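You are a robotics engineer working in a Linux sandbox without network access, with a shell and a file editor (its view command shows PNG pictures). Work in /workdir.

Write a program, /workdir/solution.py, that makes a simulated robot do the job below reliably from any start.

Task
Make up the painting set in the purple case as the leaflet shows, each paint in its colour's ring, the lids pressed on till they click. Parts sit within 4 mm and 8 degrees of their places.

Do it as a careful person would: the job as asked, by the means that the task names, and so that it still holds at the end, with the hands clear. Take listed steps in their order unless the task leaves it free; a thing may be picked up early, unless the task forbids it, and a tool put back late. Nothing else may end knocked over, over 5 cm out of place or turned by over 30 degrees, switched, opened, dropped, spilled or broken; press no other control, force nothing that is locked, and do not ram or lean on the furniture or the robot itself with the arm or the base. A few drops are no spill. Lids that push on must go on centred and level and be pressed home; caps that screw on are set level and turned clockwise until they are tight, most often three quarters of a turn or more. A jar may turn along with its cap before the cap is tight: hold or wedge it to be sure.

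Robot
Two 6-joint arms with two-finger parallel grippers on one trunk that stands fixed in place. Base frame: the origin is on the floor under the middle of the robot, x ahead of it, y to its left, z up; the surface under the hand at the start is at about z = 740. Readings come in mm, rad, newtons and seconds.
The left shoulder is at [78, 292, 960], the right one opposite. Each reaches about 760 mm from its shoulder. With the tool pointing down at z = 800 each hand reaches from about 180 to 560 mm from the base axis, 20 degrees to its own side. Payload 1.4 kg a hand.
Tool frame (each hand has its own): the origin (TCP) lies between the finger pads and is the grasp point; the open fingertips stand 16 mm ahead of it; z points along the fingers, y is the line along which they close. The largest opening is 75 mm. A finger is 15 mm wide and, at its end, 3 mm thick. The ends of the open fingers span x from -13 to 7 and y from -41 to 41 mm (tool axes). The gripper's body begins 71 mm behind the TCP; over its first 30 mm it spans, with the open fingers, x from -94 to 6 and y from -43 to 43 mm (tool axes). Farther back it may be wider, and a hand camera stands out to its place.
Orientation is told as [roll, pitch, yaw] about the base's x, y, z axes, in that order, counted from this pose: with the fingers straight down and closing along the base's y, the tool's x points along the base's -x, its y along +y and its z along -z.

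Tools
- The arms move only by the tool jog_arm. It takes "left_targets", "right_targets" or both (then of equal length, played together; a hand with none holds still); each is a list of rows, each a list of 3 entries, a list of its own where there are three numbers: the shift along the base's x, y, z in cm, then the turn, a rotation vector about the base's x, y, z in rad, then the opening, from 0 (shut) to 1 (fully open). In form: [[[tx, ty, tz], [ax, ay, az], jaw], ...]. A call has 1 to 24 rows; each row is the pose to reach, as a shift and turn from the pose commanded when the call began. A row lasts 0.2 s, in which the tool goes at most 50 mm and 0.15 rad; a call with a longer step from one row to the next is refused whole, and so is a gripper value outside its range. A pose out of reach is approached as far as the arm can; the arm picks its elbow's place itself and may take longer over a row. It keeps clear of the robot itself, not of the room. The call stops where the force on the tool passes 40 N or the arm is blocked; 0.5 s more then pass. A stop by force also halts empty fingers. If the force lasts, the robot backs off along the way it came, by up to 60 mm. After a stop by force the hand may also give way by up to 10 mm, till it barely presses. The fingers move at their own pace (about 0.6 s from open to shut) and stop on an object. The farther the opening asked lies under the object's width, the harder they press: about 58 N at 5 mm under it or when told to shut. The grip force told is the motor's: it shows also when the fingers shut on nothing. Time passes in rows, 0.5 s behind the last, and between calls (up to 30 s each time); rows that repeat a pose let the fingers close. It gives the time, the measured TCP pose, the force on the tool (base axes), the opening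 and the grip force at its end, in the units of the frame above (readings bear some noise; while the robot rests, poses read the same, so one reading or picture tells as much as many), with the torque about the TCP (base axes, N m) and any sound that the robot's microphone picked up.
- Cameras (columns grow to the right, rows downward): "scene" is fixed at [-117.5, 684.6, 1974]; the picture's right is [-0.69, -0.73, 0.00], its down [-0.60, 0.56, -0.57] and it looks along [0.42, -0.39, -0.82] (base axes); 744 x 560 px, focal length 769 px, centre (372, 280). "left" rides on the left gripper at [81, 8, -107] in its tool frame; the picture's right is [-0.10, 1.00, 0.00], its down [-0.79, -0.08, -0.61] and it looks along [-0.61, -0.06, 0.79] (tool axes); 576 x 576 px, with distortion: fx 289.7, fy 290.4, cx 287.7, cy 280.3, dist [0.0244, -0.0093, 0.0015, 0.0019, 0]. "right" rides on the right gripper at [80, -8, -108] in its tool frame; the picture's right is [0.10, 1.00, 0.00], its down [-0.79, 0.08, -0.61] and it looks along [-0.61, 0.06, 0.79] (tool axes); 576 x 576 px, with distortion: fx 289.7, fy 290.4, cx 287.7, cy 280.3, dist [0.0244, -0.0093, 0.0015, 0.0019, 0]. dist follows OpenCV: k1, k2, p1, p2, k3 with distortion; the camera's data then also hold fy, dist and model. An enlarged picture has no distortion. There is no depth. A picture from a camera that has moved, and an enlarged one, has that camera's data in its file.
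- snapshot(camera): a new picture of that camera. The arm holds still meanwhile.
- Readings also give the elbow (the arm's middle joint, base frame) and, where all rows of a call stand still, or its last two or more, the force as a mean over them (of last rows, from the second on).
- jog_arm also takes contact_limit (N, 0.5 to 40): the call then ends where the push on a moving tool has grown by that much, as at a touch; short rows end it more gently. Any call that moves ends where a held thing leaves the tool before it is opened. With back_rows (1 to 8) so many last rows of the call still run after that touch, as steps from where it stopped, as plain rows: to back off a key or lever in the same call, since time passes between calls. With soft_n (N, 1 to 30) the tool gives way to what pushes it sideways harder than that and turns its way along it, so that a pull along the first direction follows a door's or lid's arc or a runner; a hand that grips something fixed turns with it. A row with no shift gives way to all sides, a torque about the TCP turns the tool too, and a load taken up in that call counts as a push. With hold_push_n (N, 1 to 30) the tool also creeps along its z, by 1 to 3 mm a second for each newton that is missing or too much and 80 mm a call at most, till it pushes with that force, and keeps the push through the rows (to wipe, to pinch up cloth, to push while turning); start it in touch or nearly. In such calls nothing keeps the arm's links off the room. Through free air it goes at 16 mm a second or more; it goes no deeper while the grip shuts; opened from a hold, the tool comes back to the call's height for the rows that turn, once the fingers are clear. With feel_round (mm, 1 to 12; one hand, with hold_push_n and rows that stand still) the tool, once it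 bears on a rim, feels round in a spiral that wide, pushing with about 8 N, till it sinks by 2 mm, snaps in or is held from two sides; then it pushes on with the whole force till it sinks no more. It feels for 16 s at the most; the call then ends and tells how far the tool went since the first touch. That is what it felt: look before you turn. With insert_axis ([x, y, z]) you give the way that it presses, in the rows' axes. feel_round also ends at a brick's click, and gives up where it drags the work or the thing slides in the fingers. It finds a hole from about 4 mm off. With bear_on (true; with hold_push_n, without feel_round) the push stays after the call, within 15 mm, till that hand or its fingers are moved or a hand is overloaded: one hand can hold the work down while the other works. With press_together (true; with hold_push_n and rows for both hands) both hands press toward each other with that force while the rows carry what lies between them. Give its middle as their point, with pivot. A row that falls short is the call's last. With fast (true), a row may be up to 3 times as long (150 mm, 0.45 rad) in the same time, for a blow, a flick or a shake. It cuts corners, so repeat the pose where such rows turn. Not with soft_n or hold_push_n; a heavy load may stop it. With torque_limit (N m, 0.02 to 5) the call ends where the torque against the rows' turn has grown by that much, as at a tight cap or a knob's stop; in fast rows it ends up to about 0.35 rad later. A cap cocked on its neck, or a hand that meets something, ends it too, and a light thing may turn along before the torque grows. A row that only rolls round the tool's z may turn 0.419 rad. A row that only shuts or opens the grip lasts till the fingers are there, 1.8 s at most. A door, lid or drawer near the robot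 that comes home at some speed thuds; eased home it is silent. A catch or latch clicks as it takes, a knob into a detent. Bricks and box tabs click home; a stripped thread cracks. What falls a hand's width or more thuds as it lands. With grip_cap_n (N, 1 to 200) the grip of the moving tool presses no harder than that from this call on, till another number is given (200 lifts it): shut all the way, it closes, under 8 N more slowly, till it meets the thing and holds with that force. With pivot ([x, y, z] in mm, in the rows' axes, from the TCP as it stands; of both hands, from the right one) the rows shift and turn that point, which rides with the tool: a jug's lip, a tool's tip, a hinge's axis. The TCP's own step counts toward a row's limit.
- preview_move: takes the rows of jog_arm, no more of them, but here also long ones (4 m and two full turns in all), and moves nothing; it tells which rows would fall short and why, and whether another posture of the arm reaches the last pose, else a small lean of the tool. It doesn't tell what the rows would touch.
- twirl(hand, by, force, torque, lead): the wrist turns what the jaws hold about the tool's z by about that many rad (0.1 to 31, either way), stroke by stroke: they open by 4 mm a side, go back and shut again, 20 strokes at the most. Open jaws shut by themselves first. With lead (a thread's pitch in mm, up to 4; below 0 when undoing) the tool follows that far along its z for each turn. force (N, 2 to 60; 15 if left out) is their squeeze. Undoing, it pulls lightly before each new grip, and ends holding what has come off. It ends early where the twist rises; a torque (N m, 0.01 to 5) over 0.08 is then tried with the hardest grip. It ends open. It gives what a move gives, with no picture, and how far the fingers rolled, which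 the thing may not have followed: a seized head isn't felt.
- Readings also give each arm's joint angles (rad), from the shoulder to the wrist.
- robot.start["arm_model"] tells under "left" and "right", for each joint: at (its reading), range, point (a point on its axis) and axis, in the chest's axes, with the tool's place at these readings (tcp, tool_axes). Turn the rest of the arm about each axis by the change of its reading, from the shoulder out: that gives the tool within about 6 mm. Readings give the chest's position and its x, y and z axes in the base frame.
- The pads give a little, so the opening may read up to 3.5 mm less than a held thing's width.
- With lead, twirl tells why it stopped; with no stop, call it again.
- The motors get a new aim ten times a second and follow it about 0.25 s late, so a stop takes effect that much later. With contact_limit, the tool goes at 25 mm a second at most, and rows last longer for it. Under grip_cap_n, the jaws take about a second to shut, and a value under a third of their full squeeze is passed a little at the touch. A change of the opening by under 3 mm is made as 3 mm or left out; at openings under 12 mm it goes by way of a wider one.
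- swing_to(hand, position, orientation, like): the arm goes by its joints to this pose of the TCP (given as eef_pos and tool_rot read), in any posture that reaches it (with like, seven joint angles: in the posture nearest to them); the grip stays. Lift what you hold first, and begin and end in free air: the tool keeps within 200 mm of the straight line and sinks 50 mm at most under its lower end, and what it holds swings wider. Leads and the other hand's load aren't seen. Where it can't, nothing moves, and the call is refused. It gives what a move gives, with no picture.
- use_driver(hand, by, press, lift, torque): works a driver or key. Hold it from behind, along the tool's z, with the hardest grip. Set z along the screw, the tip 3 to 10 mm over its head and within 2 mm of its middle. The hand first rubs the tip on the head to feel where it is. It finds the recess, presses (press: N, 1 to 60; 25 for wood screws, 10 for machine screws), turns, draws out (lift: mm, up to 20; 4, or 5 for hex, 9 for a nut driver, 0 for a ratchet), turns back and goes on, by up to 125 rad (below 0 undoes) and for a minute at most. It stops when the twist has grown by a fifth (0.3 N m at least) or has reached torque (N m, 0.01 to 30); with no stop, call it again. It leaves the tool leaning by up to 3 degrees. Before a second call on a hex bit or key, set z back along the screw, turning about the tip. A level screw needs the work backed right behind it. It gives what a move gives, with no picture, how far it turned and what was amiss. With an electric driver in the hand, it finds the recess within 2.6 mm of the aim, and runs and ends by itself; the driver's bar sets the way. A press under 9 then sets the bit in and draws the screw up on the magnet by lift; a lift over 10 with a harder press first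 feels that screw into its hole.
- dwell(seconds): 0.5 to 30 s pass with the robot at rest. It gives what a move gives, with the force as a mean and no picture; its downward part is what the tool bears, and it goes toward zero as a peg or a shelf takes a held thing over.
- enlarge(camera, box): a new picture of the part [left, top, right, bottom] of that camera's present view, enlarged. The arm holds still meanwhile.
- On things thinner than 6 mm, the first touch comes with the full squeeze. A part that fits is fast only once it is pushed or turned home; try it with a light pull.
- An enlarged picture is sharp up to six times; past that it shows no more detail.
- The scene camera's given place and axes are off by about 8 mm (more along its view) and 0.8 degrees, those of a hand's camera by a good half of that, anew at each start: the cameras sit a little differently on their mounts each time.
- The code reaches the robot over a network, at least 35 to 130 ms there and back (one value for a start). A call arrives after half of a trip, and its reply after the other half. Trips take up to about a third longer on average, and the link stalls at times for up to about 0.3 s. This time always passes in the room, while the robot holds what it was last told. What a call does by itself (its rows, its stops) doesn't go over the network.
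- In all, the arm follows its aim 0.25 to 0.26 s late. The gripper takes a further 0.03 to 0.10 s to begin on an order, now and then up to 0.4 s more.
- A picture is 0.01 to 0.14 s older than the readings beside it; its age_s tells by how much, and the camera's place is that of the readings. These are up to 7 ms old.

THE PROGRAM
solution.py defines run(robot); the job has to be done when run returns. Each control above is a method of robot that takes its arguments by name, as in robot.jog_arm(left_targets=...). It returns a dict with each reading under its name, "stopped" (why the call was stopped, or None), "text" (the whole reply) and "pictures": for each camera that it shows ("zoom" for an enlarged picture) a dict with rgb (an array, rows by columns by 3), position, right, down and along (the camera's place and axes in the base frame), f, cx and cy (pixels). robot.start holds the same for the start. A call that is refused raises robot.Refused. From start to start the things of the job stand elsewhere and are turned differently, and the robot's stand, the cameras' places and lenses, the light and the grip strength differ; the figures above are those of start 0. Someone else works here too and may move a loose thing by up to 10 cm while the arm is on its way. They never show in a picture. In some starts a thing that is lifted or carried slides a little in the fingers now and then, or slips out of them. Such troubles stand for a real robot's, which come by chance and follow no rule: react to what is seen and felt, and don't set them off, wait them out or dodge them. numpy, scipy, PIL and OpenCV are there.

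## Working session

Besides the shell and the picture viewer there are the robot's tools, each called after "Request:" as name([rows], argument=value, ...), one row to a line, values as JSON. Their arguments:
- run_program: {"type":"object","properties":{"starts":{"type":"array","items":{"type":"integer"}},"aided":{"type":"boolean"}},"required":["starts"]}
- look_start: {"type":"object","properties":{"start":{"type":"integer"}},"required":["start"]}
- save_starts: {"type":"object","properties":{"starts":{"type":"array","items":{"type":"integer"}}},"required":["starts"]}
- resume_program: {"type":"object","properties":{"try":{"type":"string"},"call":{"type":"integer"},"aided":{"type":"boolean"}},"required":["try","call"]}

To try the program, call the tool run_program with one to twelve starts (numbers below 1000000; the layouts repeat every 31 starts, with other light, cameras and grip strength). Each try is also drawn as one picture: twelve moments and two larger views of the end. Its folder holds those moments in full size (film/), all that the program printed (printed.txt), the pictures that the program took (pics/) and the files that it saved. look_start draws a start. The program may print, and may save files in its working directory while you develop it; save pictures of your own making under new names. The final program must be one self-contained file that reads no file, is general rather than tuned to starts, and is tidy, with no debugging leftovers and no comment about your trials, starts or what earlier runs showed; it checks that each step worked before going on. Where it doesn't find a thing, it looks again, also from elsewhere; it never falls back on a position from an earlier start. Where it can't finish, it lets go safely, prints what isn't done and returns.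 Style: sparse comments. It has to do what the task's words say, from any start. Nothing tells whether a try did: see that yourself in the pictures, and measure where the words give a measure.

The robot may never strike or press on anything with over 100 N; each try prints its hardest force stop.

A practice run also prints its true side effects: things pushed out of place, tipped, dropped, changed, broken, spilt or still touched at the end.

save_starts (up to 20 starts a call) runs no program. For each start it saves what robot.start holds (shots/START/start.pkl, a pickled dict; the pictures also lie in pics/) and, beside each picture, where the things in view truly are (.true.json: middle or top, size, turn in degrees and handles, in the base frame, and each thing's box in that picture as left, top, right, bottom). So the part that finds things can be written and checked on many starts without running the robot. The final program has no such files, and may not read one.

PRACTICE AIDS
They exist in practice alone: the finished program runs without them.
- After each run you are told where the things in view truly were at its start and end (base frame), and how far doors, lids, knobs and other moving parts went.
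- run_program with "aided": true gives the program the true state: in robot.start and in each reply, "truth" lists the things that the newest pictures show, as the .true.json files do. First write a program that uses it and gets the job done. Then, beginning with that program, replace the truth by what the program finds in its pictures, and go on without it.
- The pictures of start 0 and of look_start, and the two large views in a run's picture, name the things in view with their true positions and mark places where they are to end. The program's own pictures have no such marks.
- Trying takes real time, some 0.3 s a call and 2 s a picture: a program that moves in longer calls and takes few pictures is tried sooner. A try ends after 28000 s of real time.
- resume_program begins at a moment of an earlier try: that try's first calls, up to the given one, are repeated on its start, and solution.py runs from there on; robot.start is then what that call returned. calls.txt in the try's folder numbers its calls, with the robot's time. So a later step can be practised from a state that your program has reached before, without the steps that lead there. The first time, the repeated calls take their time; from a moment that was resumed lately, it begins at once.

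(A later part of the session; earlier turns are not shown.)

```bash
cd /workdir && ls -la . src dev runs && wc -l src/*.py && cat src/10_base.py src/15_shapes.py src/20_view.py
```

```text
.:
total 36
drwxr-xr-x  8 agent agent 4096 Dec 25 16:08 .
drwxr-xr-x 22 root  root  4096 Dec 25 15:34 ..
drwxr-xr-x  3 agent agent 4096 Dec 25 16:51 dev
drwxr-xr-x  2 agent agent 4096 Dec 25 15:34 pics
drwxr-xr-x 21 agent agent 4096 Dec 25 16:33 runs
drwxr-xr-x 35 agent agent 4096 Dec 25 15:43 shots
-rw-r--r--  1 agent agent 1626 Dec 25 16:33 solution.py
drwxr-xr-x  2 agent agent 4096 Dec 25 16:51 src
drwxr-xr-x  3 agent agent 4096 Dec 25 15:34 start0

dev:
total 1432
drwxr-xr-x 3 agent agent    4096 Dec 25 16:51 .
drwxr-xr-x 8 agent agent    4096 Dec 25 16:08 ..
drwxr-xr-x 2 agent agent    4096 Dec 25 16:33 __pycache__
-rw-r--r-- 1 agent agent     226 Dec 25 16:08 build.py
-rw-r--r-- 1 agent agent    1450 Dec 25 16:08 c1.py
-rw-r--r-- 1 agent agent     759 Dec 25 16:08 c2.py
-rw-r--r-- 1 agent agent    2509 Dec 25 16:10 c3.py
-rw-r--r-- 1 agent agent    2568 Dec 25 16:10 c4.py
-rw-r--r-- 1 agent agent    1007 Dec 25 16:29 c5.py
-rw-r--r-- 1 agent agent    1627 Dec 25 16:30 c6.py
-rw-r--r-- 1 agent agent    2733 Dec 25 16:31 c7.py
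-rw-r--r-- 1 agent agent 1120719 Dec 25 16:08 cal.pkl
-rw-r--r-- 1 agent agent    1083 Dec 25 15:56 cam.py
-rw-r--r-- 1 agent agent     336 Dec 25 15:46 common.py
-rw-r--r-- 1 agent agent   65417 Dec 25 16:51 core.py
-rw-r--r-- 1 agent agent    2357 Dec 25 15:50 drv.py
-rw-r--r-- 1 agent agent    2122 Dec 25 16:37 f1.py
-rw-r--r-- 1 agent agent   95659 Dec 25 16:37 fing.pkl
-rw-r--r-- 1 agent agent     578 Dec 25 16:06 g1.py
-rw-r--r-- 1 agent agent    1864 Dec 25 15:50 kin.py
-rw-r--r-- 1 agent agent     422 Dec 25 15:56 m1.py
-rw-r--r-- 1 agent agent    3206 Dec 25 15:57 m2.py
-rw-r--r-- 1 agent agent     348 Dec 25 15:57 m3.py
-rw-r--r-- 1 agent agent    3431 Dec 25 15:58 m4.py
-rw-r--r-- 1 agent agent    3223 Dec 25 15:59 m5.py
-rw-r--r-- 1 agent agent     807 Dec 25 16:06 mkshapes.py
-rw-r--r-- 1 agent agent     694 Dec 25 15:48 mont.py
-rw-r--r-- 1 agent agent    2113 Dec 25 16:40 p1.py
-rw-r--r-- 1 agent agent    2088 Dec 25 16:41 p2.py
-rw-r--r-- 1 agent agent    1319 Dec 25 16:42 p3.py
-rw-r--r-- 1 agent agent     879 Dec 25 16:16 plot.py
-rw-r--r-- 1 agent agent   54804 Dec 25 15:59 pockets.pkl
-rw-r--r-- 1 agent agent    1852 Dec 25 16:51 q1.py
-rw-r--r-- 1 agent agent     969 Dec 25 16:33 rec.py

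runs:
total 84
drwxr-xr-x 21 agent agent 4096 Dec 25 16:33 .
drwxr-xr-x  8 agent agent 4096 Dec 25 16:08 ..
drwxr-xr-x  4 agent agent 4096 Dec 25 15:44 003_start0
drwxr-xr-x  4 agent agent 4096 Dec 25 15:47 004_start6
drwxr-xr-x  4 agent agent 4096 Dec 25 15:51 005_start6
drwxr-xr-x  4 agent agent 4096 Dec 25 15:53 006_start6
drwxr-xr-x  4 agent agent 4096 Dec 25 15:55 007_start1
drwxr-xr-x  4 agent agent 4096 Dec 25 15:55 007_start11
drwxr-xr-x  4 agent agent 4096 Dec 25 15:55 007_start22
drwxr-xr-x  4 agent agent 4096 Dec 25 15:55 007_start29
drwxr-xr-x  4 agent agent 4096 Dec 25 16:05 008_start12
drwxr-xr-x  4 agent agent 4096 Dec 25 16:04 008_start21
drwxr-xr-x  4 agent agent 4096 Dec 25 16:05 008_start25
drwxr-xr-x  4 agent agent 4096 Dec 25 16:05 008_start6
drwxr-xr-x  4 agent agent 4096 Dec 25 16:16 009_start6
drwxr-xr-x  4 agent agent 4096 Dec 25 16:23 010_start12
drwxr-xr-x  4 agent agent 4096 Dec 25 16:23 010_start6
drwxr-xr-x  4 agent agent 4096 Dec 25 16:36 011_start21
drwxr-xr-x  4 agent agent 4096 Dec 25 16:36 011_start26
drwxr-xr-x  4 agent agent 4096 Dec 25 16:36 011_start30
drwxr-xr-x  4 agent agent 4096 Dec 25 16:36 011_start6

src:
total 92
drwxr-xr-x 2 agent agent  4096 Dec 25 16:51 .
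drwxr-xr-x 8 agent agent  4096 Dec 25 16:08 ..
-rw-r--r-- 1 agent agent  2567 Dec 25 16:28 10_base.py
-rw-r--r-- 1 agent agent  2755 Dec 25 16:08 15_shapes.py
-rw-r--r-- 1 agent agent  5090 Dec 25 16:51 20_view.py
-rw-r--r-- 1 agent agent  7456 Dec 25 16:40 30_case.py
-rw-r--r-- 1 agent agent  3904 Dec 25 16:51 35_gripper.py
-rw-r--r-- 1 agent agent 13705 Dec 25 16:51 36_parts.py
-rw-r--r-- 1 agent agent  6293 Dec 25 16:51 40_arm.py
-rw-r--r-- 1 agent agent  5612 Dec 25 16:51 50_rig.py
-rw-r--r-- 1 agent agent  6052 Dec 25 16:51 55_world.py
-rw-r--r-- 1 agent agent  9744 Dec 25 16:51 57_plan.py
-rw-r--r-- 1 agent agent  2239 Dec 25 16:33 60_sight.py
  120 src/10_base.py
   30 src/15_shapes.py
  126 src/20_view.py
  144 src/30_case.py
   75 src/35_gripper.py
  259 src/36_parts.py
  144 src/40_arm.py
  116 src/50_rig.py
  141 src/55_world.py
  186 src/57_plan.py
   45 src/60_sight.py
 1386 total
import numpy as np
import cv2
from scipy.optimize import least_squares
from scipy.spatial.transform import Rotation

TABLE = 740.0
SIDE = {"left": 1.0, "right": -1.0}
DOWN = np.diag([-1.0, 1.0, -1.0])
DEG = np.pi / 180
UP = np.array([0.0, 0.0, 1.0])


def turn(axis, a):
    R = np.zeros(np.shape(a) + (3, 3))
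    i, j = (axis + 1) % 3, (axis + 2) % 3
    R[..., axis, axis] = 1
    R[..., i, i] = R[..., j, j] = np.cos(a)
    R[..., j, i], R[..., i, j] = np.sin(a), -np.sin(a)
    return R


def rx(a):
    return turn(0, a)


def ry(a):
    return turn(1, a)


def rz(a):
    return turn(2, a)


def expm(v):
    return cv2.Rodrigues(np.asarray(v, float))[0]


def logm(R):
    return Rotation.from_matrix(R).as_rotvec()


def vec(*parts):
    return np.stack(np.broadcast_arrays(*parts), -1).astype(float)


def pose(p=(0, 0, 0), R=np.eye(3)):
    T = np.zeros(np.broadcast_shapes(np.shape(p)[:-1], R.shape[:-2]) + (4, 4))
    T[..., :3, :3], T[..., :3, 3], T[..., 3, 3] = R, p, 1
    return T


def flat(x, y, yaw=0.0, z=TABLE):
    return pose(vec(x, y, z), rz(yaw))


def raised(T, dz):
    return pose(vec(0, 0, dz)) @ T


def inv(T):
    R = T[..., :3, :3].swapaxes(-1, -2)
    return pose(-(R @ T[..., :3, 3:])[..., 0], R)


def apply(T, P):
    if T.ndim == 2:
        return np.asarray(P) @ T[:3, :3].T + T[:3, 3]
    return np.asarray(P) @ T[..., :3, :3].swapaxes(-1, -2) + T[..., None, :3, 3]


def nudged(T, x):
    """T shifted by x[:3] and turned about its own origin by x[3:], both in the outer frame."""
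    return pose(T[:3, 3] + x[:3], expm(x[3:]) @ T[:3, :3])


def between(A, B):
    return np.r_[B[:3, 3] - A[:3, 3], logm(B[:3, :3] @ A[:3, :3].T)]


def yaw_of(T):
    return np.arctan2(T[..., 1, 0] - T[..., 0, 1], T[..., 0, 0] + T[..., 1, 1])


def wrap(a, period=2 * np.pi):
    return (a + period / 2) % period - period / 2


def norm(v):
    return np.linalg.norm(v, axis=-1)


def unit(v):
    return v / (norm(v)[..., None] + 1e-12)


def lifted(P, z):
    return np.c_[P, np.broadcast_to(z, len(P))]


def circle(r, n=48):
    a = np.arange(n) * 2 * np.pi / n
    return r * np.c_[np.cos(a), np.sin(a)]


def resample(P, step):
    Q = np.r_[P, P[:1]]
    s = np.r_[0, np.cumsum(norm(np.diff(Q, axis=0)))]
    t = np.linspace(0, s[-1], int(round(s[-1] / step)), endpoint=False)
    return np.c_[np.interp(t, s, Q[:, 0]), np.interp(t, s, Q[:, 1])]


def outward(P):
    t = unit(np.roll(P, -1, 0) - np.roll(P, 1, 0))
    return np.c_[t[:, 1], -t[:, 0]]


def outline(text):
    return np.array(text.split(), float).reshape(-1, 2) / 10


# Outlines about their middles, as x y pairs in tenths of a millimetre.
POCKETS = {
    "star": """-4 234 -13 230 -20 223 -60 154 -87 125 -123 106 -206 88 -222 77 -224 72 -224 63 -215 45 -165 -11
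        -146 -46 -140 -85 -146 -169 -142 -184 -135 -191 -131 -192 -121 -191 -37 -159 2 -153 41 -160 109 -191
        124 -194 134 -193 142 -187 147 -168 139 -88 144 -49 165 -9 221 55 224 64 223 74 217 82 208 86 130
        103 90 123 62 151 18 224 6 232""",
    "butterfly": """233 187 221 196 198 206 168 210 153 210 120 200 67 172 27 175 17 173 6 164 -16 130 -24 124 -33 120
        -43 120 -47 122 -71 147 -80 152 -90 154 -100 152 -124 135 -129 133 -198 141 -238 133 -263 117 -278
        97 -287 74 -290 49 -288 35 -274 -3 -242 -41 -208 -62 -156 -78 -152 -81 -150 -85 -151 -90 -179 -126
        -184 -140 -186 -154 -184 -174 -178 -193 -169 -206 -152 -224 -140 -232 -121 -239 -96 -240 -81 -236
        -41 -217 3 -169 16 -160 34 -152 64 -152 112 -165 152 -167 181 -161 210 -142 226 -117 231 -103 229
        -68 225 -59 212 -43 186 -29 179 -23 179 -18 182 -14 211 6 234 32 239 41 259 87 263 132 262 141 250
        169""",
    "daisy": """116 197 88 208 63 209 54 206 7 177 -3 176 -54 207 -64 208 -89 207 -103 204 -121 194 -132 185 -145
        169 -153 146 -150 96 -152 87 -160 81 -196 65 -215 48 -223 30 -228 16 -228 -14 -221 -38 -206 -58 -198
        -64 -157 -83 -154 -86 -151 -96 -153 -146 -151 -155 -137 -182 -118 -198 -90 -209 -60 -209 -46 -204 -9
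        -179 1 -176 10 -180 52 -207 86 -209 96 -207 119 -197 144 -172 154 -144 150 -89 157 -83 198 -64 216
        -47 227 -19 228 11 227 21 220 40 211 51 196 64 159 80 152 87 150 96 151 151 149 161 139 178 125 192""",
    "frog": """261 8 252 31 244 44 179 106 139 181 132 188 116 199 82 209 58 208 48 205 4 181 -5 178 -15 177 -48
        188 -70 199 -104 204 -119 200 -127 195 -156 167 -161 159 -174 111 -183 93 -239 43 -248 32 -261 4
        -264 -35 -256 -69 -236 -104 -208 -132 -174 -154 -124 -175 -94 -181 -15 -187 50 -183 104 -174 156
        -157 196 -136 231 -108 248 -83 259 -61 264 -36 264 -11""",
    "heart": """-82 270 -116 262 -157 243 -192 215 -218 185 -241 146 -256 104 -264 65 -265 15 -256 -45 -239 -97 -212
        -156 -183 -203 -150 -240 -113 -274 -81 -289 -42 -293 16 -278 87 -240 156 -191 216 -138 250 -95 275
        -46 289 8 291 62 286 97 273 135 248 166 228 181 171 201 81 206 2 257 -42 269""",
    "paw": """-64 251 -81 241 -91 230 -109 184 -128 148 -194 95 -201 88 -214 61 -218 46 -221 12 -216 -28 -206 -77
        -191 -119 -170 -153 -136 -189 -115 -204 -75 -224 -46 -232 8 -236 53 -230 91 -217 124 -195 141 -177
        170 -130 184 -104 218 -5 221 30 218 50 213 64 205 76 158 135 134 200 126 212 105 226 86 231 61 232
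        27 222 18 222 -6 240 -15 245 -54 252""",
}


def given_pose(picture):
    u, _, vt = np.linalg.svd(np.array([picture["right"], picture["down"], picture["along"]]).T)
    return pose(picture["position"], u @ vt)


class View:
    """An undistorted picture. Camera poses are given apart from it, as frame-from-camera."""

    def __init__(self, picture, name=None, light=5.4):
        self.name, self.rgb, self.given = name, picture["rgb"], given_pose(picture)
        self.f = picture["f"]
        self.centre = np.array([picture["cx"], picture["cy"]]) - 0.5
        self.size = np.array(self.rgb.shape[1::-1])
        self.smooth = cv2.GaussianBlur(self.rgb.astype(np.float32), (0, 0), 0.8)
        self.log = np.log(self.smooth + 10)
        self.hidden = np.zeros(self.rgb.shape[:2], np.uint8)
        some = self.log[::4, ::4]
        table = some[table_green(some) & (some.mean(-1) > 4.3)]
        self.light = np.percentile(table.mean(1), 65) + 0.28 if len(table) > 1500 else light
        self.white = self.light + np.array([0.04, 0.017, -0.057])

    def project(self, cam, P):
        v = (np.asarray(P) - cam[:3, 3]) @ cam[:3, :3]
        return self.f * v[..., :2] / np.maximum(v[..., 2:], 1e-3) + self.centre

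    def rays(self, cam, u):
        u = np.asarray(u, float)
        return np.concatenate([(u - self.centre) / self.f, np.ones(u.shape[:-1] + (1,))], -1) @ cam[:3, :3].T

    def ground(self, cam, u, z):
        d = self.rays(cam, u)
        return cam[:3, 3] + d * (z - cam[2, 3]) / np.minimum(d[..., 2:], -1e-3)

    def plan_view(self, cam, z, low, high, step):
        """The log colours on a level grid (rows along y), where they show, and the grid's points."""
        X, Y = np.meshgrid(np.arange(low[0], high[0], step), np.arange(low[1], high[1], step))
        P = vec(X, Y, z)
        u = self.project(cam, P)
        return sample(self.log, u), self.shows(u), P

    def shows(self, u, margin=2):
        ok = ((u > margin) & (u < self.size - 1 - margin)).all(-1)
        i = np.where(ok[..., None], u, 0).astype(int)
        return ok & (self.hidden[i[..., 1], i[..., 0]] == 0)

    def hide(self, u, grow=0, mask=None):
        mask = self.hidden if mask is None else mask
        hull = cv2.convexHull(np.clip(u, -9000, 9000).round().astype(np.int32))
        cv2.fillConvexPoly(mask, hull, 1)
        if grow:
            cv2.polylines(mask, [hull], True, 1, int(2 * grow) + 1)

    def slopes(self, cam, P, n):
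        """How far points move along the picture normals n per unit of their own shift."""
        v = (P - cam[:3, 3]) @ cam[:3, :3]
        g = np.c_[n, -(n * v[:, :2]).sum(1) / v[:, 2]] * self.f / v[:, 2:]
        return g @ cam[:3, :3].T

    def normals(self, cam, P, along, across):
        u = self.project(cam, P)
        t = unit(self.project(cam, P + 0.1 * along) - u)
        n = np.c_[t[:, 1], -t[:, 0]]
        side = ((self.project(cam, P + 0.1 * across) - u) * n).sum(1)
        return u, n * np.where(side < 0, -1, 1)[:, None]


def sample(image, u):
    u = np.clip(u, -1e4, 1e4).astype(np.float32)
    return cv2.remap(image, u[..., 0], u[..., 1], cv2.INTER_LINEAR, borderMode=cv2.BORDER_REPLICATE)


def peak(g, k):
    i = np.arange(len(k))
    k = np.clip(k, 1, g.shape[1] - 2)
    a, b, c = g[i, k - 1], g[i, k], g[i, k + 1]
    return k + np.clip(0.5 * (a - c) / np.minimum(a - 2 * b + c, -1e-9), -1, 1)


def scan(view, u, n, reach, measure):
    """Along each normal, the place where a measure of the log colour rises most.

    Gives its offset in pixels, its strength and the log colours before and behind it."""
    s = np.arange(-reach - 3, reach + 3.1, 0.5)
    line, beside = u[:, None] + s[None, :, None] * n[:, None], 1.3 * n[:, None, ::-1] * [1, -1]
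    values = sum(sample(view.smooth, line + k * beside) for k in (-1, 0, 1)) / 3
    logs = np.log(values + 10)
    level = measure(logs)
    step = (level[:, 6:] - level[:, :-6])[:, 3:-3]
    k = (step * (1 - 0.35 * (s[6:-6] / reach) ** 2)).argmax(1)
    i = np.arange(len(k))
    sharp = norm(values[:, 2:] - values[:, :-2])
    near = abs(np.arange(sharp.shape[1]) - (k + 5)[:, None]) <= 3
    at = peak(sharp, (sharp * near).argmax(1))
    return s[0] + 0.5 * (at + 1), step[i, k], logs[i, k], logs[i, k + 12]


def chroma(logs):
    return logs - logs.mean(-1, keepdims=True)


def greenness(logs):
    return logs[..., 1] - (logs[..., 0] + logs[..., 2]) / 2


def table_green(logs):
    return (abs(greenness(logs) - 0.18) < 0.09) & (logs[..., 1] > logs[..., 0])


def purpleness(logs):
    return np.minimum(logs[..., 0], logs[..., 2]) - logs[..., 1]


def robust_step(J, r, prior, pull, scale):
    """One reweighted least-squares step for J x = r, with a prior that pulls toward x = pull."""
    w = 1 / (1 + (r / (4 * scale)) ** 2)
    for _ in range(5):
        H = J.T @ (J * w[:, None]) / scale ** 2
        x = np.linalg.solve(H + prior, J.T @ (w * r) / scale ** 2 + prior @ pull)
        w = 1 / (1 + ((r - J @ x) / (1.5 * scale)) ** 2) ** 2
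    return x, H, r - J @ x


def stiffness(mm, deg):
    return np.diag(1 / np.r_[np.broadcast_to(mm, 3), np.broadcast_to(deg, 3) * DEG] ** 2)
```

```bash
cd /workdir && cat src/30_case.py src/35_gripper.py
```

```text
# The case in its own frame: x along the row of rings, y toward it, z from the table.
FLOOR, FOAM, RING, RIM = 8.0, 16.0, 16.3, 17.6
FIGURES = {"star": (-68, 3), "butterfly": (0, 3), "daisy": (68, 3),
           "frog": (-68, -61), "heart": (0, -61), "paw": (68, -61)}
PAINTS = {"red": (-112, 68), "yellow": (-56, 68), "green": (0, 68), "blue": (56, 68), "pink": (112, 68)}
SLOTS = {"slot 1": (-128, -28), "slot 2": (128, -28)}
COLOURS = {"red": (205, 50, 45), "yellow": (225, 185, 40), "green": (60, 155, 75), "blue": (60, 125, 195),
           "pink": (235, 130, 155), "wood": (170, 130, 75), "foam": (100, 55, 125), "handle": (210, 65, 85), "white": (200, 200, 200)}
TINT = {k: chroma(np.log(np.add(c, 10.0))) for k, c in COLOURS.items()}


def slot_outline():
    a = np.linspace(0, np.pi / 2, 5)
    quarter = np.r_[np.c_[15 + 6 * np.cos(a), 11 + 6 * np.sin(a)], [[5.75, 17], [5.75, 63.7]]]
    half = np.r_[quarter, quarter[::-1] * [-1, 1]]
    return np.r_[half, -half]


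class CaseModel:
    GRID = 0.25

    def __init__(self):
        self.holes = {k: outline(POCKETS[k]) + c for k, c in FIGURES.items()}
        self.holes.update({k: slot_outline() + c for k, c in SLOTS.items()})
        self.holes.update({k: circle(15.7) + c for k, c in PAINTS.items()})
        cut = np.zeros((int(216 / self.GRID), int(328 / self.GRID)), np.uint8)
        for P in self.holes.values():
            cv2.fillPoly(cut, [np.round(self.cell(P) * 16).astype(np.int32)], 1, shift=4)
        self.inside = cv2.distanceTransform(cut, cv2.DIST_L2, 5) * self.GRID
        self.lips = {k: (resample(P, 2.5), outward(resample(P, 2.5))) for k, P in self.holes.items()}

    def cell(self, P):
        return (P[..., :2] + [164, 108]) / self.GRID - 0.5

    def depth_in_hole(self, P):
        return sample(self.inside, self.cell(P).reshape(-1, P.shape[-2], 2)).reshape(P.shape[:-1])

    def purple(self, P, eye):
        """Whether the foam is what shows at the points P of its top, seen from eye."""
        below = P + (P - eye) * (FOAM - FLOOR) / (eye[2] - FOAM)
        ok = (abs(P[..., :2]) < [154, 98]).all(-1)
        ok &= (self.depth_in_hole(P) == 0) | (self.depth_in_hole(below) == 0)
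        for c in PAINTS.values():
            ok &= abs(norm(P[..., :2] - c) - 19) > 3
        return ok

    def edges(self, eye, filled):
        """The foam's borders that show from eye: points, directions into the foam, colours beyond."""
        parts = [(lifted(circle(22, 40) + c, RING), circle(1, 40), k) for k, c in PAINTS.items()]
        for axis, half, length in ((0, 154, 98), (1, 98, 154)):
            for sign in (-1, 1):
                P = np.zeros((length // 2, 2))
                P[:, axis], P[:, 1 - axis] = sign * half, np.linspace(4 - length, length - 4, len(P))
                N = np.zeros_like(P)
                N[:, axis] = -sign
                parts.append((lifted(P, RIM if eye[axis] * sign > half else FOAM), N, "wood"))
        for name, (P, N) in self.lips.items():
            if name in filled or name in PAINTS:
                continue
            far = ((P - eye[:2]) * N).sum(1) > 0
            z = np.where(far, FLOOR, FOAM)
            other = lifted(P, z) + (lifted(P, z) - eye) * ((FOAM + FLOOR - 2 * z) / (z - eye[2]))[:, None]
            ok = self.depth_in_hole(other - lifted(N, 0)) > 1
            parts.append((lifted(P, z)[ok], N[ok], "wood"))
        return (np.concatenate([p[0] for p in parts]), lifted(np.concatenate([p[1] for p in parts]), 0),
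                np.concatenate([np.tile(TINT[p[2]], (len(p[0]), 1)) for p in parts]))


CASE = CaseModel()


def align_case_roughly(view, cam, prior):
    """Brings the camera's pose in the case's frame near by matching blurred maps of purple."""
    seen = np.clip((purpleness(view.log) - 0.12) / 0.16, 0, 1).astype(np.float32)
    first = cam
    X, Y = np.meshgrid(np.arange(-210, 211, 3.0), np.arange(-156, 157, 3.0))
    P = np.stack([X, Y, np.full_like(X, FOAM)], -1)
    for blur in (7, 7, 7, 4, 4, 4, 4, 2.5, 2.5, 2.5, 1.5, 1.5):
        u = view.project(cam, P)
        ok = view.shows(u).astype(np.float32)
        if ok.sum() < 300:
            break
        cover = cv2.GaussianBlur(ok, (0, 0), blur) + 1e-3
        have, want = [cv2.GaussianBlur(m * ok, (0, 0), blur) / cover
                      for m in (sample(seen, u), CASE.purple(P, cam[:3, 3]).astype(np.float32))]
        gy, gx = np.gradient((have + want) / 2, 3.0)
        use = (ok > 0) & (cover > 0.5)
        d = P[use] - cam[:3, 3]
        g = np.c_[gx[use], gy[use], -(gx[use] * d[:, 0] + gy[use] * d[:, 1]) / d[:, 2]]
        x = robust_step(np.c_[g, np.cross(d, g)], (have - want)[use], prior * blur ** 2,
                        between(cam, first), 0.2)[0]
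        cam = nudged(cam, x)
    return cam


def align_case(view, cam, prior, filled=(), reaches=(9, 6, 4, 3)):
    """Fits the camera's pose in the case's frame to the foam's borders.

    Gives the pose, its information matrix, and the count and share of the border points that agree."""
    first, H, good, share = cam, np.zeros((6, 6)), 0, 0.0
    for reach in reaches:
        P, N, beyond = CASE.edges(cam[:3, 3], filled)
        u, n = view.normals(cam, P, np.cross(UP, N), N)
        shown = view.shows(u) & view.shows(u + 3 * n) & view.shows(u - 3 * n)
        if shown.sum() < 20:
            return cam, H, 0, 0.0
        P, u, n, beyond = P[shown], u[shown], n[shown], beyond[shown]
        change = unit(TINT["foam"] - beyond)
        offset, strength, before, behind = scan(view, u, n, reach, lambda c: (c * change[:, None]).sum(2))
        ok = (strength > 0.1) & (purpleness(behind) > 0.08)
        ok &= (unit(chroma(before)) * unit(beyond)).sum(1) > 0.3
        if ok.sum() < 20:
            return cam, H, 0, 0.0
        g = view.slopes(cam, P[ok], n[ok])
        x, H, r = robust_step(-np.c_[g, np.cross(P[ok] - cam[:3, 3], g)], offset[ok], prior,
                              between(cam, first), max(0.6, reach / 5))
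        cam = nudged(cam, x)
        good = int((abs(r) < 1).sum())
        share = good / shown.sum()
    return cam, H / 4, good, share


def find_case(view, cam):
    """Searches the whole table; gives the case's pose or None."""
    logs, shown, P = view.plan_view(cam, TABLE + FOAM, (0, -700), (1000, 700), 5.0)
    seen = np.where(shown, np.where(purpleness(logs) > 0.2, 1, -1), 0).astype(np.float32)
    grid = vec(*np.meshgrid(np.arange(-210, 211, 5.0), np.arange(-210, 211, 5.0)), FOAM)
    guesses = []
    for yaw in np.arange(0, 360, 6) * DEG:
        Q = grid @ rz(yaw)
        template = np.where(CASE.purple(Q, np.array([0, 0, 1e6])), 1, -0.3 * (abs(Q[..., :2]) < [180, 124]).all(-1))
        score = cv2.filter2D(seen, -1, template.astype(np.float32), borderType=cv2.BORDER_CONSTANT)
        guesses.append((score.max(), *P.reshape(-1, 3)[score.argmax(), :2], yaw))
    best, most = None, 0
    for _, x, y, yaw in sorted(guesses, reverse=True)[:2]:
        for case in (flat(x, y, yaw), flat(x, y, yaw + np.pi)):
            eye = align_case_roughly(view, inv(case) @ cam, stiffness(40, 3))
            eye, _, good, share = align_case(view, eye, stiffness(15, 1), reaches=(4, 3, 2))
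            if good > max(most, 100) and share > 0.35:
                middle = view.ground(cam, view.project(eye, np.array([[0, 0, FOAM], [100, 0, FOAM]])), TABLE + FOAM)
                best, most = flat(*middle[0, :2], np.arctan2(*(middle[1] - middle[0])[1::-1])), good
    return best


# A finger's corners in the tool frame, with y counted outward from its pad.
FINGER_BACK = np.array([[5.7, 2.7, 16.0], [5.7, 7.0, -10.5], [5.7, 24.3, -51.5]])
FINGER_PAD = np.array([[5.3, 0.2, 16.5], [-6.5, 0.1, 16.2], [-18.5, 0.1, 2.5], [-46, 1.9, -27.5]])


def on_finger(P, side, opening):
    return (np.asarray(P, float) + [0, opening / 2, 0]) * [1, side, 1]


def along_line(corners, step):
    s = np.r_[0, np.cumsum(norm(np.diff(corners, axis=0)))]
    t = np.linspace(0, s[-1], int(s[-1] / step) + 2)
    return vec(*[np.interp(t, s, c) for c in corners.T])


def hide_gripper(view, mount, margin):
    view.hidden[:] = 0
    grow = margin * view.f / 130
    tip = np.r_[FINGER_BACK[:2], FINGER_PAD[:3]]
    base = np.r_[FINGER_BACK[1:], FINGER_PAD[2:], [[5.7, 28, -64], [-70, 2, -58], [5.7, 0, -64]]]
    for side in (-1, 1):
        for P in (tip, base):
            view.hide(view.project(mount, on_finger(P, side, view.opening)), grow)
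    view.hide(view.project(mount, [[x, y, z] for y in (-66, 66) for x, z in ((6, -53), (10, -125))]), grow)


def align_fingers(view, mount, reaches):
    """Fits the camera's pose in the tool frame to the fingers' outlines; gives it and its information matrix."""
    parts = []
    for side in (-1, 1):
        for line, inward in ((FINGER_BACK, (0, -1, 0)), (FINGER_PAD, (0, 1, 0)),
                             (np.array([[5.5, 0.9, 16.4], [5.5, 1.9, 16.4]]), (0, 0, -1))):
            P = on_finger(along_line(line, 1.5 if len(line) > 2 else 0.2), side, view.opening)
            P = P[1:-1][(P[1:-1, 2] > -40) & (P[1:-1, 0] > -36)]
            parts.append((P, unit(np.gradient(P, axis=0)), np.tile(np.multiply(inward, [1, side, 1]), (len(P), 1))))
    P, along, inward = [np.concatenate(p) for p in zip(*parts)]
    first, H = mount, None
    for reach in reaches:
        u, n = view.normals(mount, P, along, inward)
        offset, strength, _, behind = scan(view, u, n, reach, lambda c: -np.minimum(c.max(2), 4.7))
        ok = (strength > 0.2) & (abs(chroma(behind)).max(1) < 0.2)
        if ok.sum() < 40:
            return first, None
        g = view.slopes(mount, P[ok], n[ok])
        x, H, r = robust_step(-np.c_[g, np.cross(P[ok] - mount[:3, 3], g)], offset[ok], stiffness(4, 0.4),
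                              between(mount, first), max(0.5, reach / 5))
        mount = nudged(mount, x)
    return mount, H / 6 if (abs(r) < 1).sum() > 0.45 * len(P) else None


def hide_arm(view, cam, frames):
    ball = np.r_[np.eye(3), -np.eye(3), unit(np.indices((2, 2, 2)).reshape(3, -1).T - 0.5)]
    joints = list(frames[:5, :3, 3]) + list(apply(frames[5], [[-44, 0, -70], [0, 0, -20]]))
    for A, B in zip(joints, joints[1:]):
        P = np.r_[A + 55 * ball, B + 55 * ball]
        if ((P - cam[:3, 3]) @ cam[:3, 2]).min() > 30:
            view.hide(view.project(cam, P))


def hand_points(mount):
    """Points on the hand's outside, and for each the way it goes along y as the fingers open."""
    finger = [along_line(line, step) for line, step in (
        (np.r_[FINGER_BACK, [[5.7, 28, -64]]], 6), (np.array([[5.7, 0, 16.3], [5.7, 0, -40]]), 8),
        (np.array([[5.7, 2.7, 16.3], [-7, 2.7, 16.3], [-19, 5, 2.5], [-72, 20, -56]]), 6),
        (np.array([[5.7, 0, 16.3], [-7, 0, 16.3], [-19, 0, 2.5], [-72, 2, -56]]), 8))]
    finger = np.concatenate(finger)
    body = [along_line(np.array([[x, -45, z], [x, 45, z]]), 15) for x, z in ((7, -56), (7, -100), (-94, -71))]
    body.append(np.array([[-85, y, z] for y in (-35, 35) for z in (-120, -180, -240)]))
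    camera = [apply(mount, along_line(np.array([[-14, -10, z], [14, -10, z]]), 7)) for z in (1, -10, -22)]
    camera.append(apply(mount, [[x, 12, z] for x in (-14, 14) for z in (1, -22)]))
    fixed = np.concatenate(body + camera)
    return (np.r_[finger, finger * [1, -1, 1], fixed],
            np.r_[np.ones(len(finger)), -np.ones(len(finger)), np.zeros(len(fixed))])
```

```bash
cd /workdir && cat src/36_parts.py
```

```text
class Upright:
    """A part with upright walls, in its own frame: z from its foot, turned as it lies in the case."""
    GRID = 0.25
    rest = 0.0

    def __init__(self, name, rim, height, rounding, symmetry, colour="white"):
        self.name, self.height, self.rounding, self.symmetry, self.colour = name, height, rounding, symmetry, colour
        self.spin = 0 if symmetry else 2
        self.rim = resample(rim, 1.5)
        self.out = outward(self.rim)
        self.radius = norm(self.rim).max()
        self.layers = [("white", lifted(self.rim, z)) for z in np.linspace(0, height - rounding / 2, 7)]
        inside = np.zeros((320, 320), np.uint8)
        cv2.fillPoly(inside, [np.round((rim / self.GRID + 159.5) * 16).astype(np.int32)], 1, shift=4)
        self.depth = cv2.distanceTransform(inside, cv2.DIST_L2, 5) * self.GRID

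    def blocks(self, P, eye):
        """Whether the lines of sight through the points P pass through the part."""
        z = np.linspace(0.1, self.height - 0.1, 40)
        d = P - eye
        d[:, 2] = np.minimum(d[:, 2], -0.05 * norm(d[:, :2]))
        xy = P[:, None, :2] + d[:, None, :2] * ((z - P[:, 2:]) / d[:, 2:])[..., None]
        inset = self.rounding - np.sqrt(self.rounding ** 2 - np.maximum(z - self.height + self.rounding, 0) ** 2)
        return (sample(self.depth, xy / self.GRID + 159.5) > inset + 0.3).any(1)

    def edges(self, eye):
        """The outline as seen from eye: points, tangents, inward directions and the colours inside."""
        N = lifted(self.out, 0)
        along, r = np.cross(UP, N), self.rounding
        centre = lifted(self.rim, self.height - r) - r * N
        ray = unit(centre - eye)
        away = (ray * N).sum(1)
        top = unit(N * abs(ray[:, 2:]) + UP * abs(away)[:, None])
        near = away < 0
        P = np.where(near[:, None], lifted(self.rim, 0), centre + r * top)
        N = np.where(near[:, None], unit(N - UP), top)
        grazing = np.flatnonzero(near != np.roll(near, 1))
        for z in np.arange(2, self.height - r, 1.5):
            P = np.r_[P, lifted(self.rim[grazing], z)]
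            N, along = np.r_[N, lifted(self.out[grazing], 0)], np.r_[along, np.tile(UP, (len(grazing), 1))]
        free = ~self.blocks(P + 0.6 * N, eye)
        return P[free], along[free], -N[free], np.zeros((free.sum(), 3))


class Pot(Upright):
    NECK, MOUTH, PAINT = 20.5, 13.4, 27.7

    def __init__(self, colour):
        super().__init__(colour, circle(15, 96), 30.0, 2.2, 0, colour)
        hue = "red" if colour == "pink" else colour
        self.layers = [(hue if z < self.NECK else "white", lifted(self.rim, z)) for z in (0, 7, 14, 20, 20.5, 25, 30)]
        self.layers.append((hue, lifted(circle(12.8), 29.3)))

    def edges(self, eye):
        P, along, inward, tints = super().edges(eye)
        tints[P[:, 2] < self.NECK] = TINT[self.colour]
        N = lifted(circle(1, 56), 0)
        facing = (N * unit(eye * [1, 1, 0])).sum(1)
        steep = eye[2] - 30 > 0.35 * norm(eye[:2])
        band = (facing > 0.3) & (norm(eye[:2]) > 0.2 * eye[2])
        mouth = N * self.MOUTH + UP * np.where(facing > 0, 30, self.PAINT)[:, None]
        more = np.r_[(N * 15 + UP * self.NECK)[band], mouth[:len(N) * int(steep)]]
        around = np.cross(UP, unit(more * [1, 1, 0]))
        into = np.where(more[:, 2:] == self.NECK, -UP, np.cross(UP, around))
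        return (np.r_[P, more], np.r_[along, around], np.r_[inward, into],
                np.r_[tints, np.tile(TINT[self.colour], (len(more), 1))])


class Brush:
    """Lies along y with its bristles ahead."""
    name, symmetry, spin, height, radius, rest = "brush", 1, 1, 10.0, 63.0, 12.0
    END, FERRULE, BRISTLES, TIP = -62.5, 27.5, 44.5, 62.5

    def __init__(self):
        self.rim = resample(np.array([[5, self.END], [5, self.TIP], [-5, self.TIP], [-5, self.END]]), 2.5)
        self.out = outward(self.rim)
        spans = (("red", self.END, self.FERRULE), ("grey", self.FERRULE, self.BRISTLES), ("tan", self.BRISTLES, 60))
        self.layers = [(hue, np.array([[w, a, z], [w, b, z], [-w, b, z], [-w, a, z]]))
                       for w, z in ((3.5, 1.5), (5, 5), (3.5, 8.5)) for hue, a, b in spans]

    def edges(self, eye):
        axis = np.array([0.0, 1.0, 0.0])
        y = np.arange(self.END + 2, self.FERRULE - 1, 2.0)
        centre = vec(0, np.r_[y, y], 5)
        N = unit(np.cross(centre - eye, axis)) * np.repeat([1, -1], len(y))[:, None]
        parts = [(centre + 5 * N, np.tile(axis, (len(N), 1)), -N)]
        ring = np.insert(circle(1, 40), 1, 0, axis=1)
        facing = ring @ unit((eye - [0, 0, 5]) * [1, 0, 1])
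        for y, inward, shown in ((self.FERRULE, -axis, facing > 0.3),
                                 (self.END, axis, facing * np.sign(eye[1] - self.END) > 0.3)):
            parts.append((5 * ring[shown] + [0, y, 5], np.cross(ring[shown], axis), np.tile(inward, (shown.sum(), 1))))
        P, along, inward = [np.concatenate(p) for p in zip(*parts)]
        return P, along, inward, np.tile(TINT["handle"], (len(P), 1))


def shrunk(P, by):
    P = resample(P, 0.5)
    Q = P - by * outward(P)
    return Q[norm(Q[:, None] - P).min(1) > by - 0.03]


MODELS = {name: Upright(name, shrunk(outline(POCKETS[name]), 1.05), height, rounding, symmetry)
          for name, height, rounding, symmetry in (("star", 16.7, 2.4, 5), ("butterfly", 16.1, 2.0, 1),
                                                   ("daisy", 16.1, 2.7, 6), ("frog", 16.7, 2.0, 1),
                                                   ("heart", 18.4, 1.8, 1), ("paw", 15.9, 1.7, 1))}
MODELS.update({colour: Pot(colour) for colour in PAINTS})
MODELS.update(lid=Upright("lid", circle(17.5, 96), 11.7, 1.3, 0), brush=Brush())


def off_white(logs, white):
    d = logs - white
    return np.hypot(greenness(d), 0.25 * (d[..., 0] - d[..., 2]))


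def hue_maps(logs, white):
    """For each hue, from -1 to 1, how much the pixels look like it."""
    c, light = chroma(logs - white), (logs - white).mean(-1)
    plain = (0.085 - off_white(logs, white)) / 0.04
    maps = {"white": np.minimum(plain, (light + 0.95) / 0.15), "grey": plain + 0.5,
            "tan": np.minimum((c[..., 0] - c[..., 2] - 0.12) / 0.1, (c[..., 0] - c[..., 1] + 0.02) / 0.03)}
    for hue, tint, least in (("red", "handle", 0.2), ("yellow", "yellow", 0.6), ("green", "green", 0.33),
                             ("blue", "blue", 0.3)):
        amount = c @ unit(TINT[tint])
        maps[hue] = np.minimum((amount - least) / 0.08, (amount / (norm(c) + 1e-6) - 0.82) / 0.06)
    return {hue: m.clip(-1, 1).astype(np.float32) for hue, m in maps.items()}


def match(view, cam, spot, choices, span):
    """Slides silhouettes over the picture round a spot. Gives (score, model, pose), the best first."""
    middle = np.r_[spot[:2], spot[2] + 8]
    centre, scale = view.project(cam, middle), view.f / max((middle - cam[:3, 3]) @ cam[:3, 2], 30)
    half = int(max(model.radius for model, _ in choices) * 1.25 + 14)
    steps = np.arange(-half - span, half + span + 1)
    u = centre + scale * vec(*np.meshgrid(steps, steps))
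    shown = view.shows(u)
    maps = {hue: m * shown for hue, m in hue_maps(sample(view.log, u), view.white).items()}
    found = []
    for model, yaw in choices:
        T = flat(*spot[:2], yaw, spot[2])
        hues = sorted({hue for hue, _ in model.layers})
        drawn = np.zeros((2 * half + 1, 2 * half + 1), np.uint8)
        for hue, P in model.layers:
            corners = ((view.project(cam, apply(T, P)) - centre) / scale + half).clip(-999, 999)
            cv2.fillPoly(drawn, [np.round(corners * 8).astype(np.int32)], hues.index(hue) + 1, shift=3)
        score = sum(cv2.matchTemplate(maps[hue], (drawn == i + 1).astype(np.float32), cv2.TM_CCORR)
                    for i, hue in enumerate(hues))
        _, best, _, at = cv2.minMaxLoc(score)
        T[:2, 3] = view.ground(cam, centre + scale * (np.array(at) - span), middle[2])[:2]
        found.append((best, model, T))
    return sorted(found, key=lambda f: -f[0])


class Fit:
    """A part's pose fitted to its edges in a picture, with the share of the visible edge that agrees."""

    def __init__(self, view, cam, model, guess, prior, reaches=(4, 2.5, 1.5, 1), start=None):
        self.model, self.pose = model, guess if start is None else start
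        self.share, self.shown, self.information, self.points = 0.0, 0.0, np.zeros((6, 6)), np.zeros((0, 2))
        scale = view.f / max((guess[:3, 3] - cam[:3, 3]) @ cam[:3, 2], 30)
        if model.spin:
            axis = np.r_[0, 0, 0, guess[:3, model.spin]]
            prior = prior + 1e6 * np.outer(axis, axis)
        for reach in reaches:
            eye = inv(self.pose) @ cam
            P, along, inward, tints = model.edges(eye[:3, 3])
            u, n = view.normals(eye, P, along, inward)
            shown = view.shows(u) & view.shows(u - 3 * n)
            if shown.sum() < 12:
                self.share = 0.0
                return
            P, u, n, tints = apply(self.pose, P[shown]), u[shown], n[shown], tints[shown]
            pixels = max(round(reach * scale), 3)
            offset, strength, _, _ = scan(view, u, n, pixels, lambda c: self.likeness(c, tints, view.white))
            ok = (strength > 0.025) & view.shows(u + (offset[:, None] - 2) * n)
            g = view.slopes(cam, P[ok], n[ok])
            x, H, r = robust_step(np.c_[g, np.cross(P[ok] - self.pose[:3, 3], g)], offset[ok], prior,
                                  between(self.pose, guess), max(0.6, 0.25 * scale, pixels / 5))
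            self.pose, self.information = nudged(self.pose, x), H / 4
            self.share = np.exp(-0.5 * (r / max(0.8, 0.45 * scale)) ** 2).sum() / len(u)
            self.shown, self.points = shown.mean(), u[ok] + offset[ok, None] * n[ok]

    @staticmethod
    def likeness(logs, tints, white):
        pale = 0.3 * np.minimum((logs - white).mean(-1) + 0.7, 0) - np.minimum(off_white(logs, white), 0.3)
        coloured = 0.4 * ((logs - white) * unit(tints)[:, None]).sum(-1)
        return np.where(tints.any(1)[:, None], coloured, pale)


LYING = stiffness([15, 15, 3], [1.5, 1.5, 15])
FAR_OFF = stiffness([15, 15, 0.1], [0.5, 0.5, 15])


def paint_of(view, cam, T):
    """Tells red from pink by the deepest colour, as glare pales the paint."""
    side = 15 * unit((cam[:3, 3] - T[:3, 3]) * [1, 1, 0])
    depth = 0
    for P in (lifted(circle(7, 12), 28), np.array([rz(a) @ side + z * UP for a in (-0.5, 0, 0.5) for z in (8, 12, 16)])):
        u = view.project(cam, T[:3, 3] + P)
        logs = sample(view.log, u[None])[0]
        depth = max(depth, np.median((logs[:, 0] - logs[:, 1]) * view.shows(u)))
    return "red" if depth > 0.92 else "pink"


def best_fit(view, cam, spot, choices, span, tries=4):
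    fits, found = [], match(view, cam, spot, choices, span)
    for score, model, T in found:
        if score < max(60, 0.7 * found[0][0]) or len(fits) == tries:
            break
        period = 2 * np.pi / max(model.symmetry, 1)
        if not any(f.model is model and abs(wrap(yaw_of(f.pose) - yaw_of(T), period)) < 16 * DEG for f in fits):
            fits.append(Fit(view, cam, model, T, FAR_OFF if view.name == "scene" else LYING))
            fits[-1].merit = fits[-1].share + 0.5 * score / found[0][0]
    best = max(fits, key=lambda f: f.merit, default=None)
    if best is None or best.share < 0.6 or best.shown < 0.5:
        return None
    if best.model.name in ("red", "pink"):
        best.model = MODELS[paint_of(view, cam, best.pose)]
    return best


def turns_of(model):
    period = 360 / model.symmetry if model.symmetry else 1
    return [(model, a * DEG) for a in np.arange(0, period, 12)]


def detect(view, cam, low, high, skip):
    """All the parts that show between two corners of the table, but for spots that `skip` turns down."""
    step = 2.0
    logs, shown, P = view.plan_view(cam, TABLE + 14, low, high, step)
    maps = {hue: np.where(shown, m, -1).astype(np.float32) for hue, m in hue_maps(logs, view.white).items()}
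    reach = norm(vec(*np.mgrid[-30:31, -30:31])) * step
    disc, ring = [m.astype(np.float32) / m.sum() for m in (reach <= 11, abs(reach - 52) < 8)]
    thing = cv2.filter2D(np.max([maps[hue] for hue in ("white", "red", "yellow", "green", "blue")], 0), -1, disc)
    bare = shown & (table_green(logs) | (logs.mean(-1) < view.light - 0.8))
    thing[cv2.filter2D(bare.astype(np.float32), -1, ring) < 0.25 * cv2.filter2D(shown.astype(np.float32), -1, ring)] = -1
    thing = cv2.GaussianBlur(thing, (0, 0), 3)
    choices = [c for name, model in MODELS.items() if name not in ("pink", "brush") for c in turns_of(model)]
    fits = []
    for _ in range(40):
        i = np.unravel_index(thing.argmax(), thing.shape)
        if thing[i] < 0.25:
            break
        fit = None if skip(P[i]) else best_fit(view, cam, np.r_[P[i][:2], TABLE], choices, 16)
        thing[norm(P - P[i]) < 22] = -1
        if fit and not any(norm(f.pose[:2, 3] - fit.pose[:2, 3]) < 20 for f in fits):
            fits.append(fit)
            thing[norm(P[..., :2] - fit.pose[:2, 3]) < fit.model.radius + 6] = -1
    count, labels = cv2.connectedComponents((maps["red"] > 0).astype(np.uint8))
    for label in range(1, count):
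        points = P[labels == label]
        if 80 < len(points) < 600 and not skip(points.mean(0)):
            middle, (w, h), angle = cv2.minAreaRect(points[:, :2].astype(np.float32))
            if max(w, h) > 50 and min(w, h) < 35:
                yaw = angle * DEG + (w > h) * np.pi / 2
                fits.append(best_fit(view, cam, np.r_[middle, TABLE + Brush.rest],
                                     [(MODELS["brush"], yaw + a) for a in (0, np.pi)], 35))
    return [f for f in fits if f]
```

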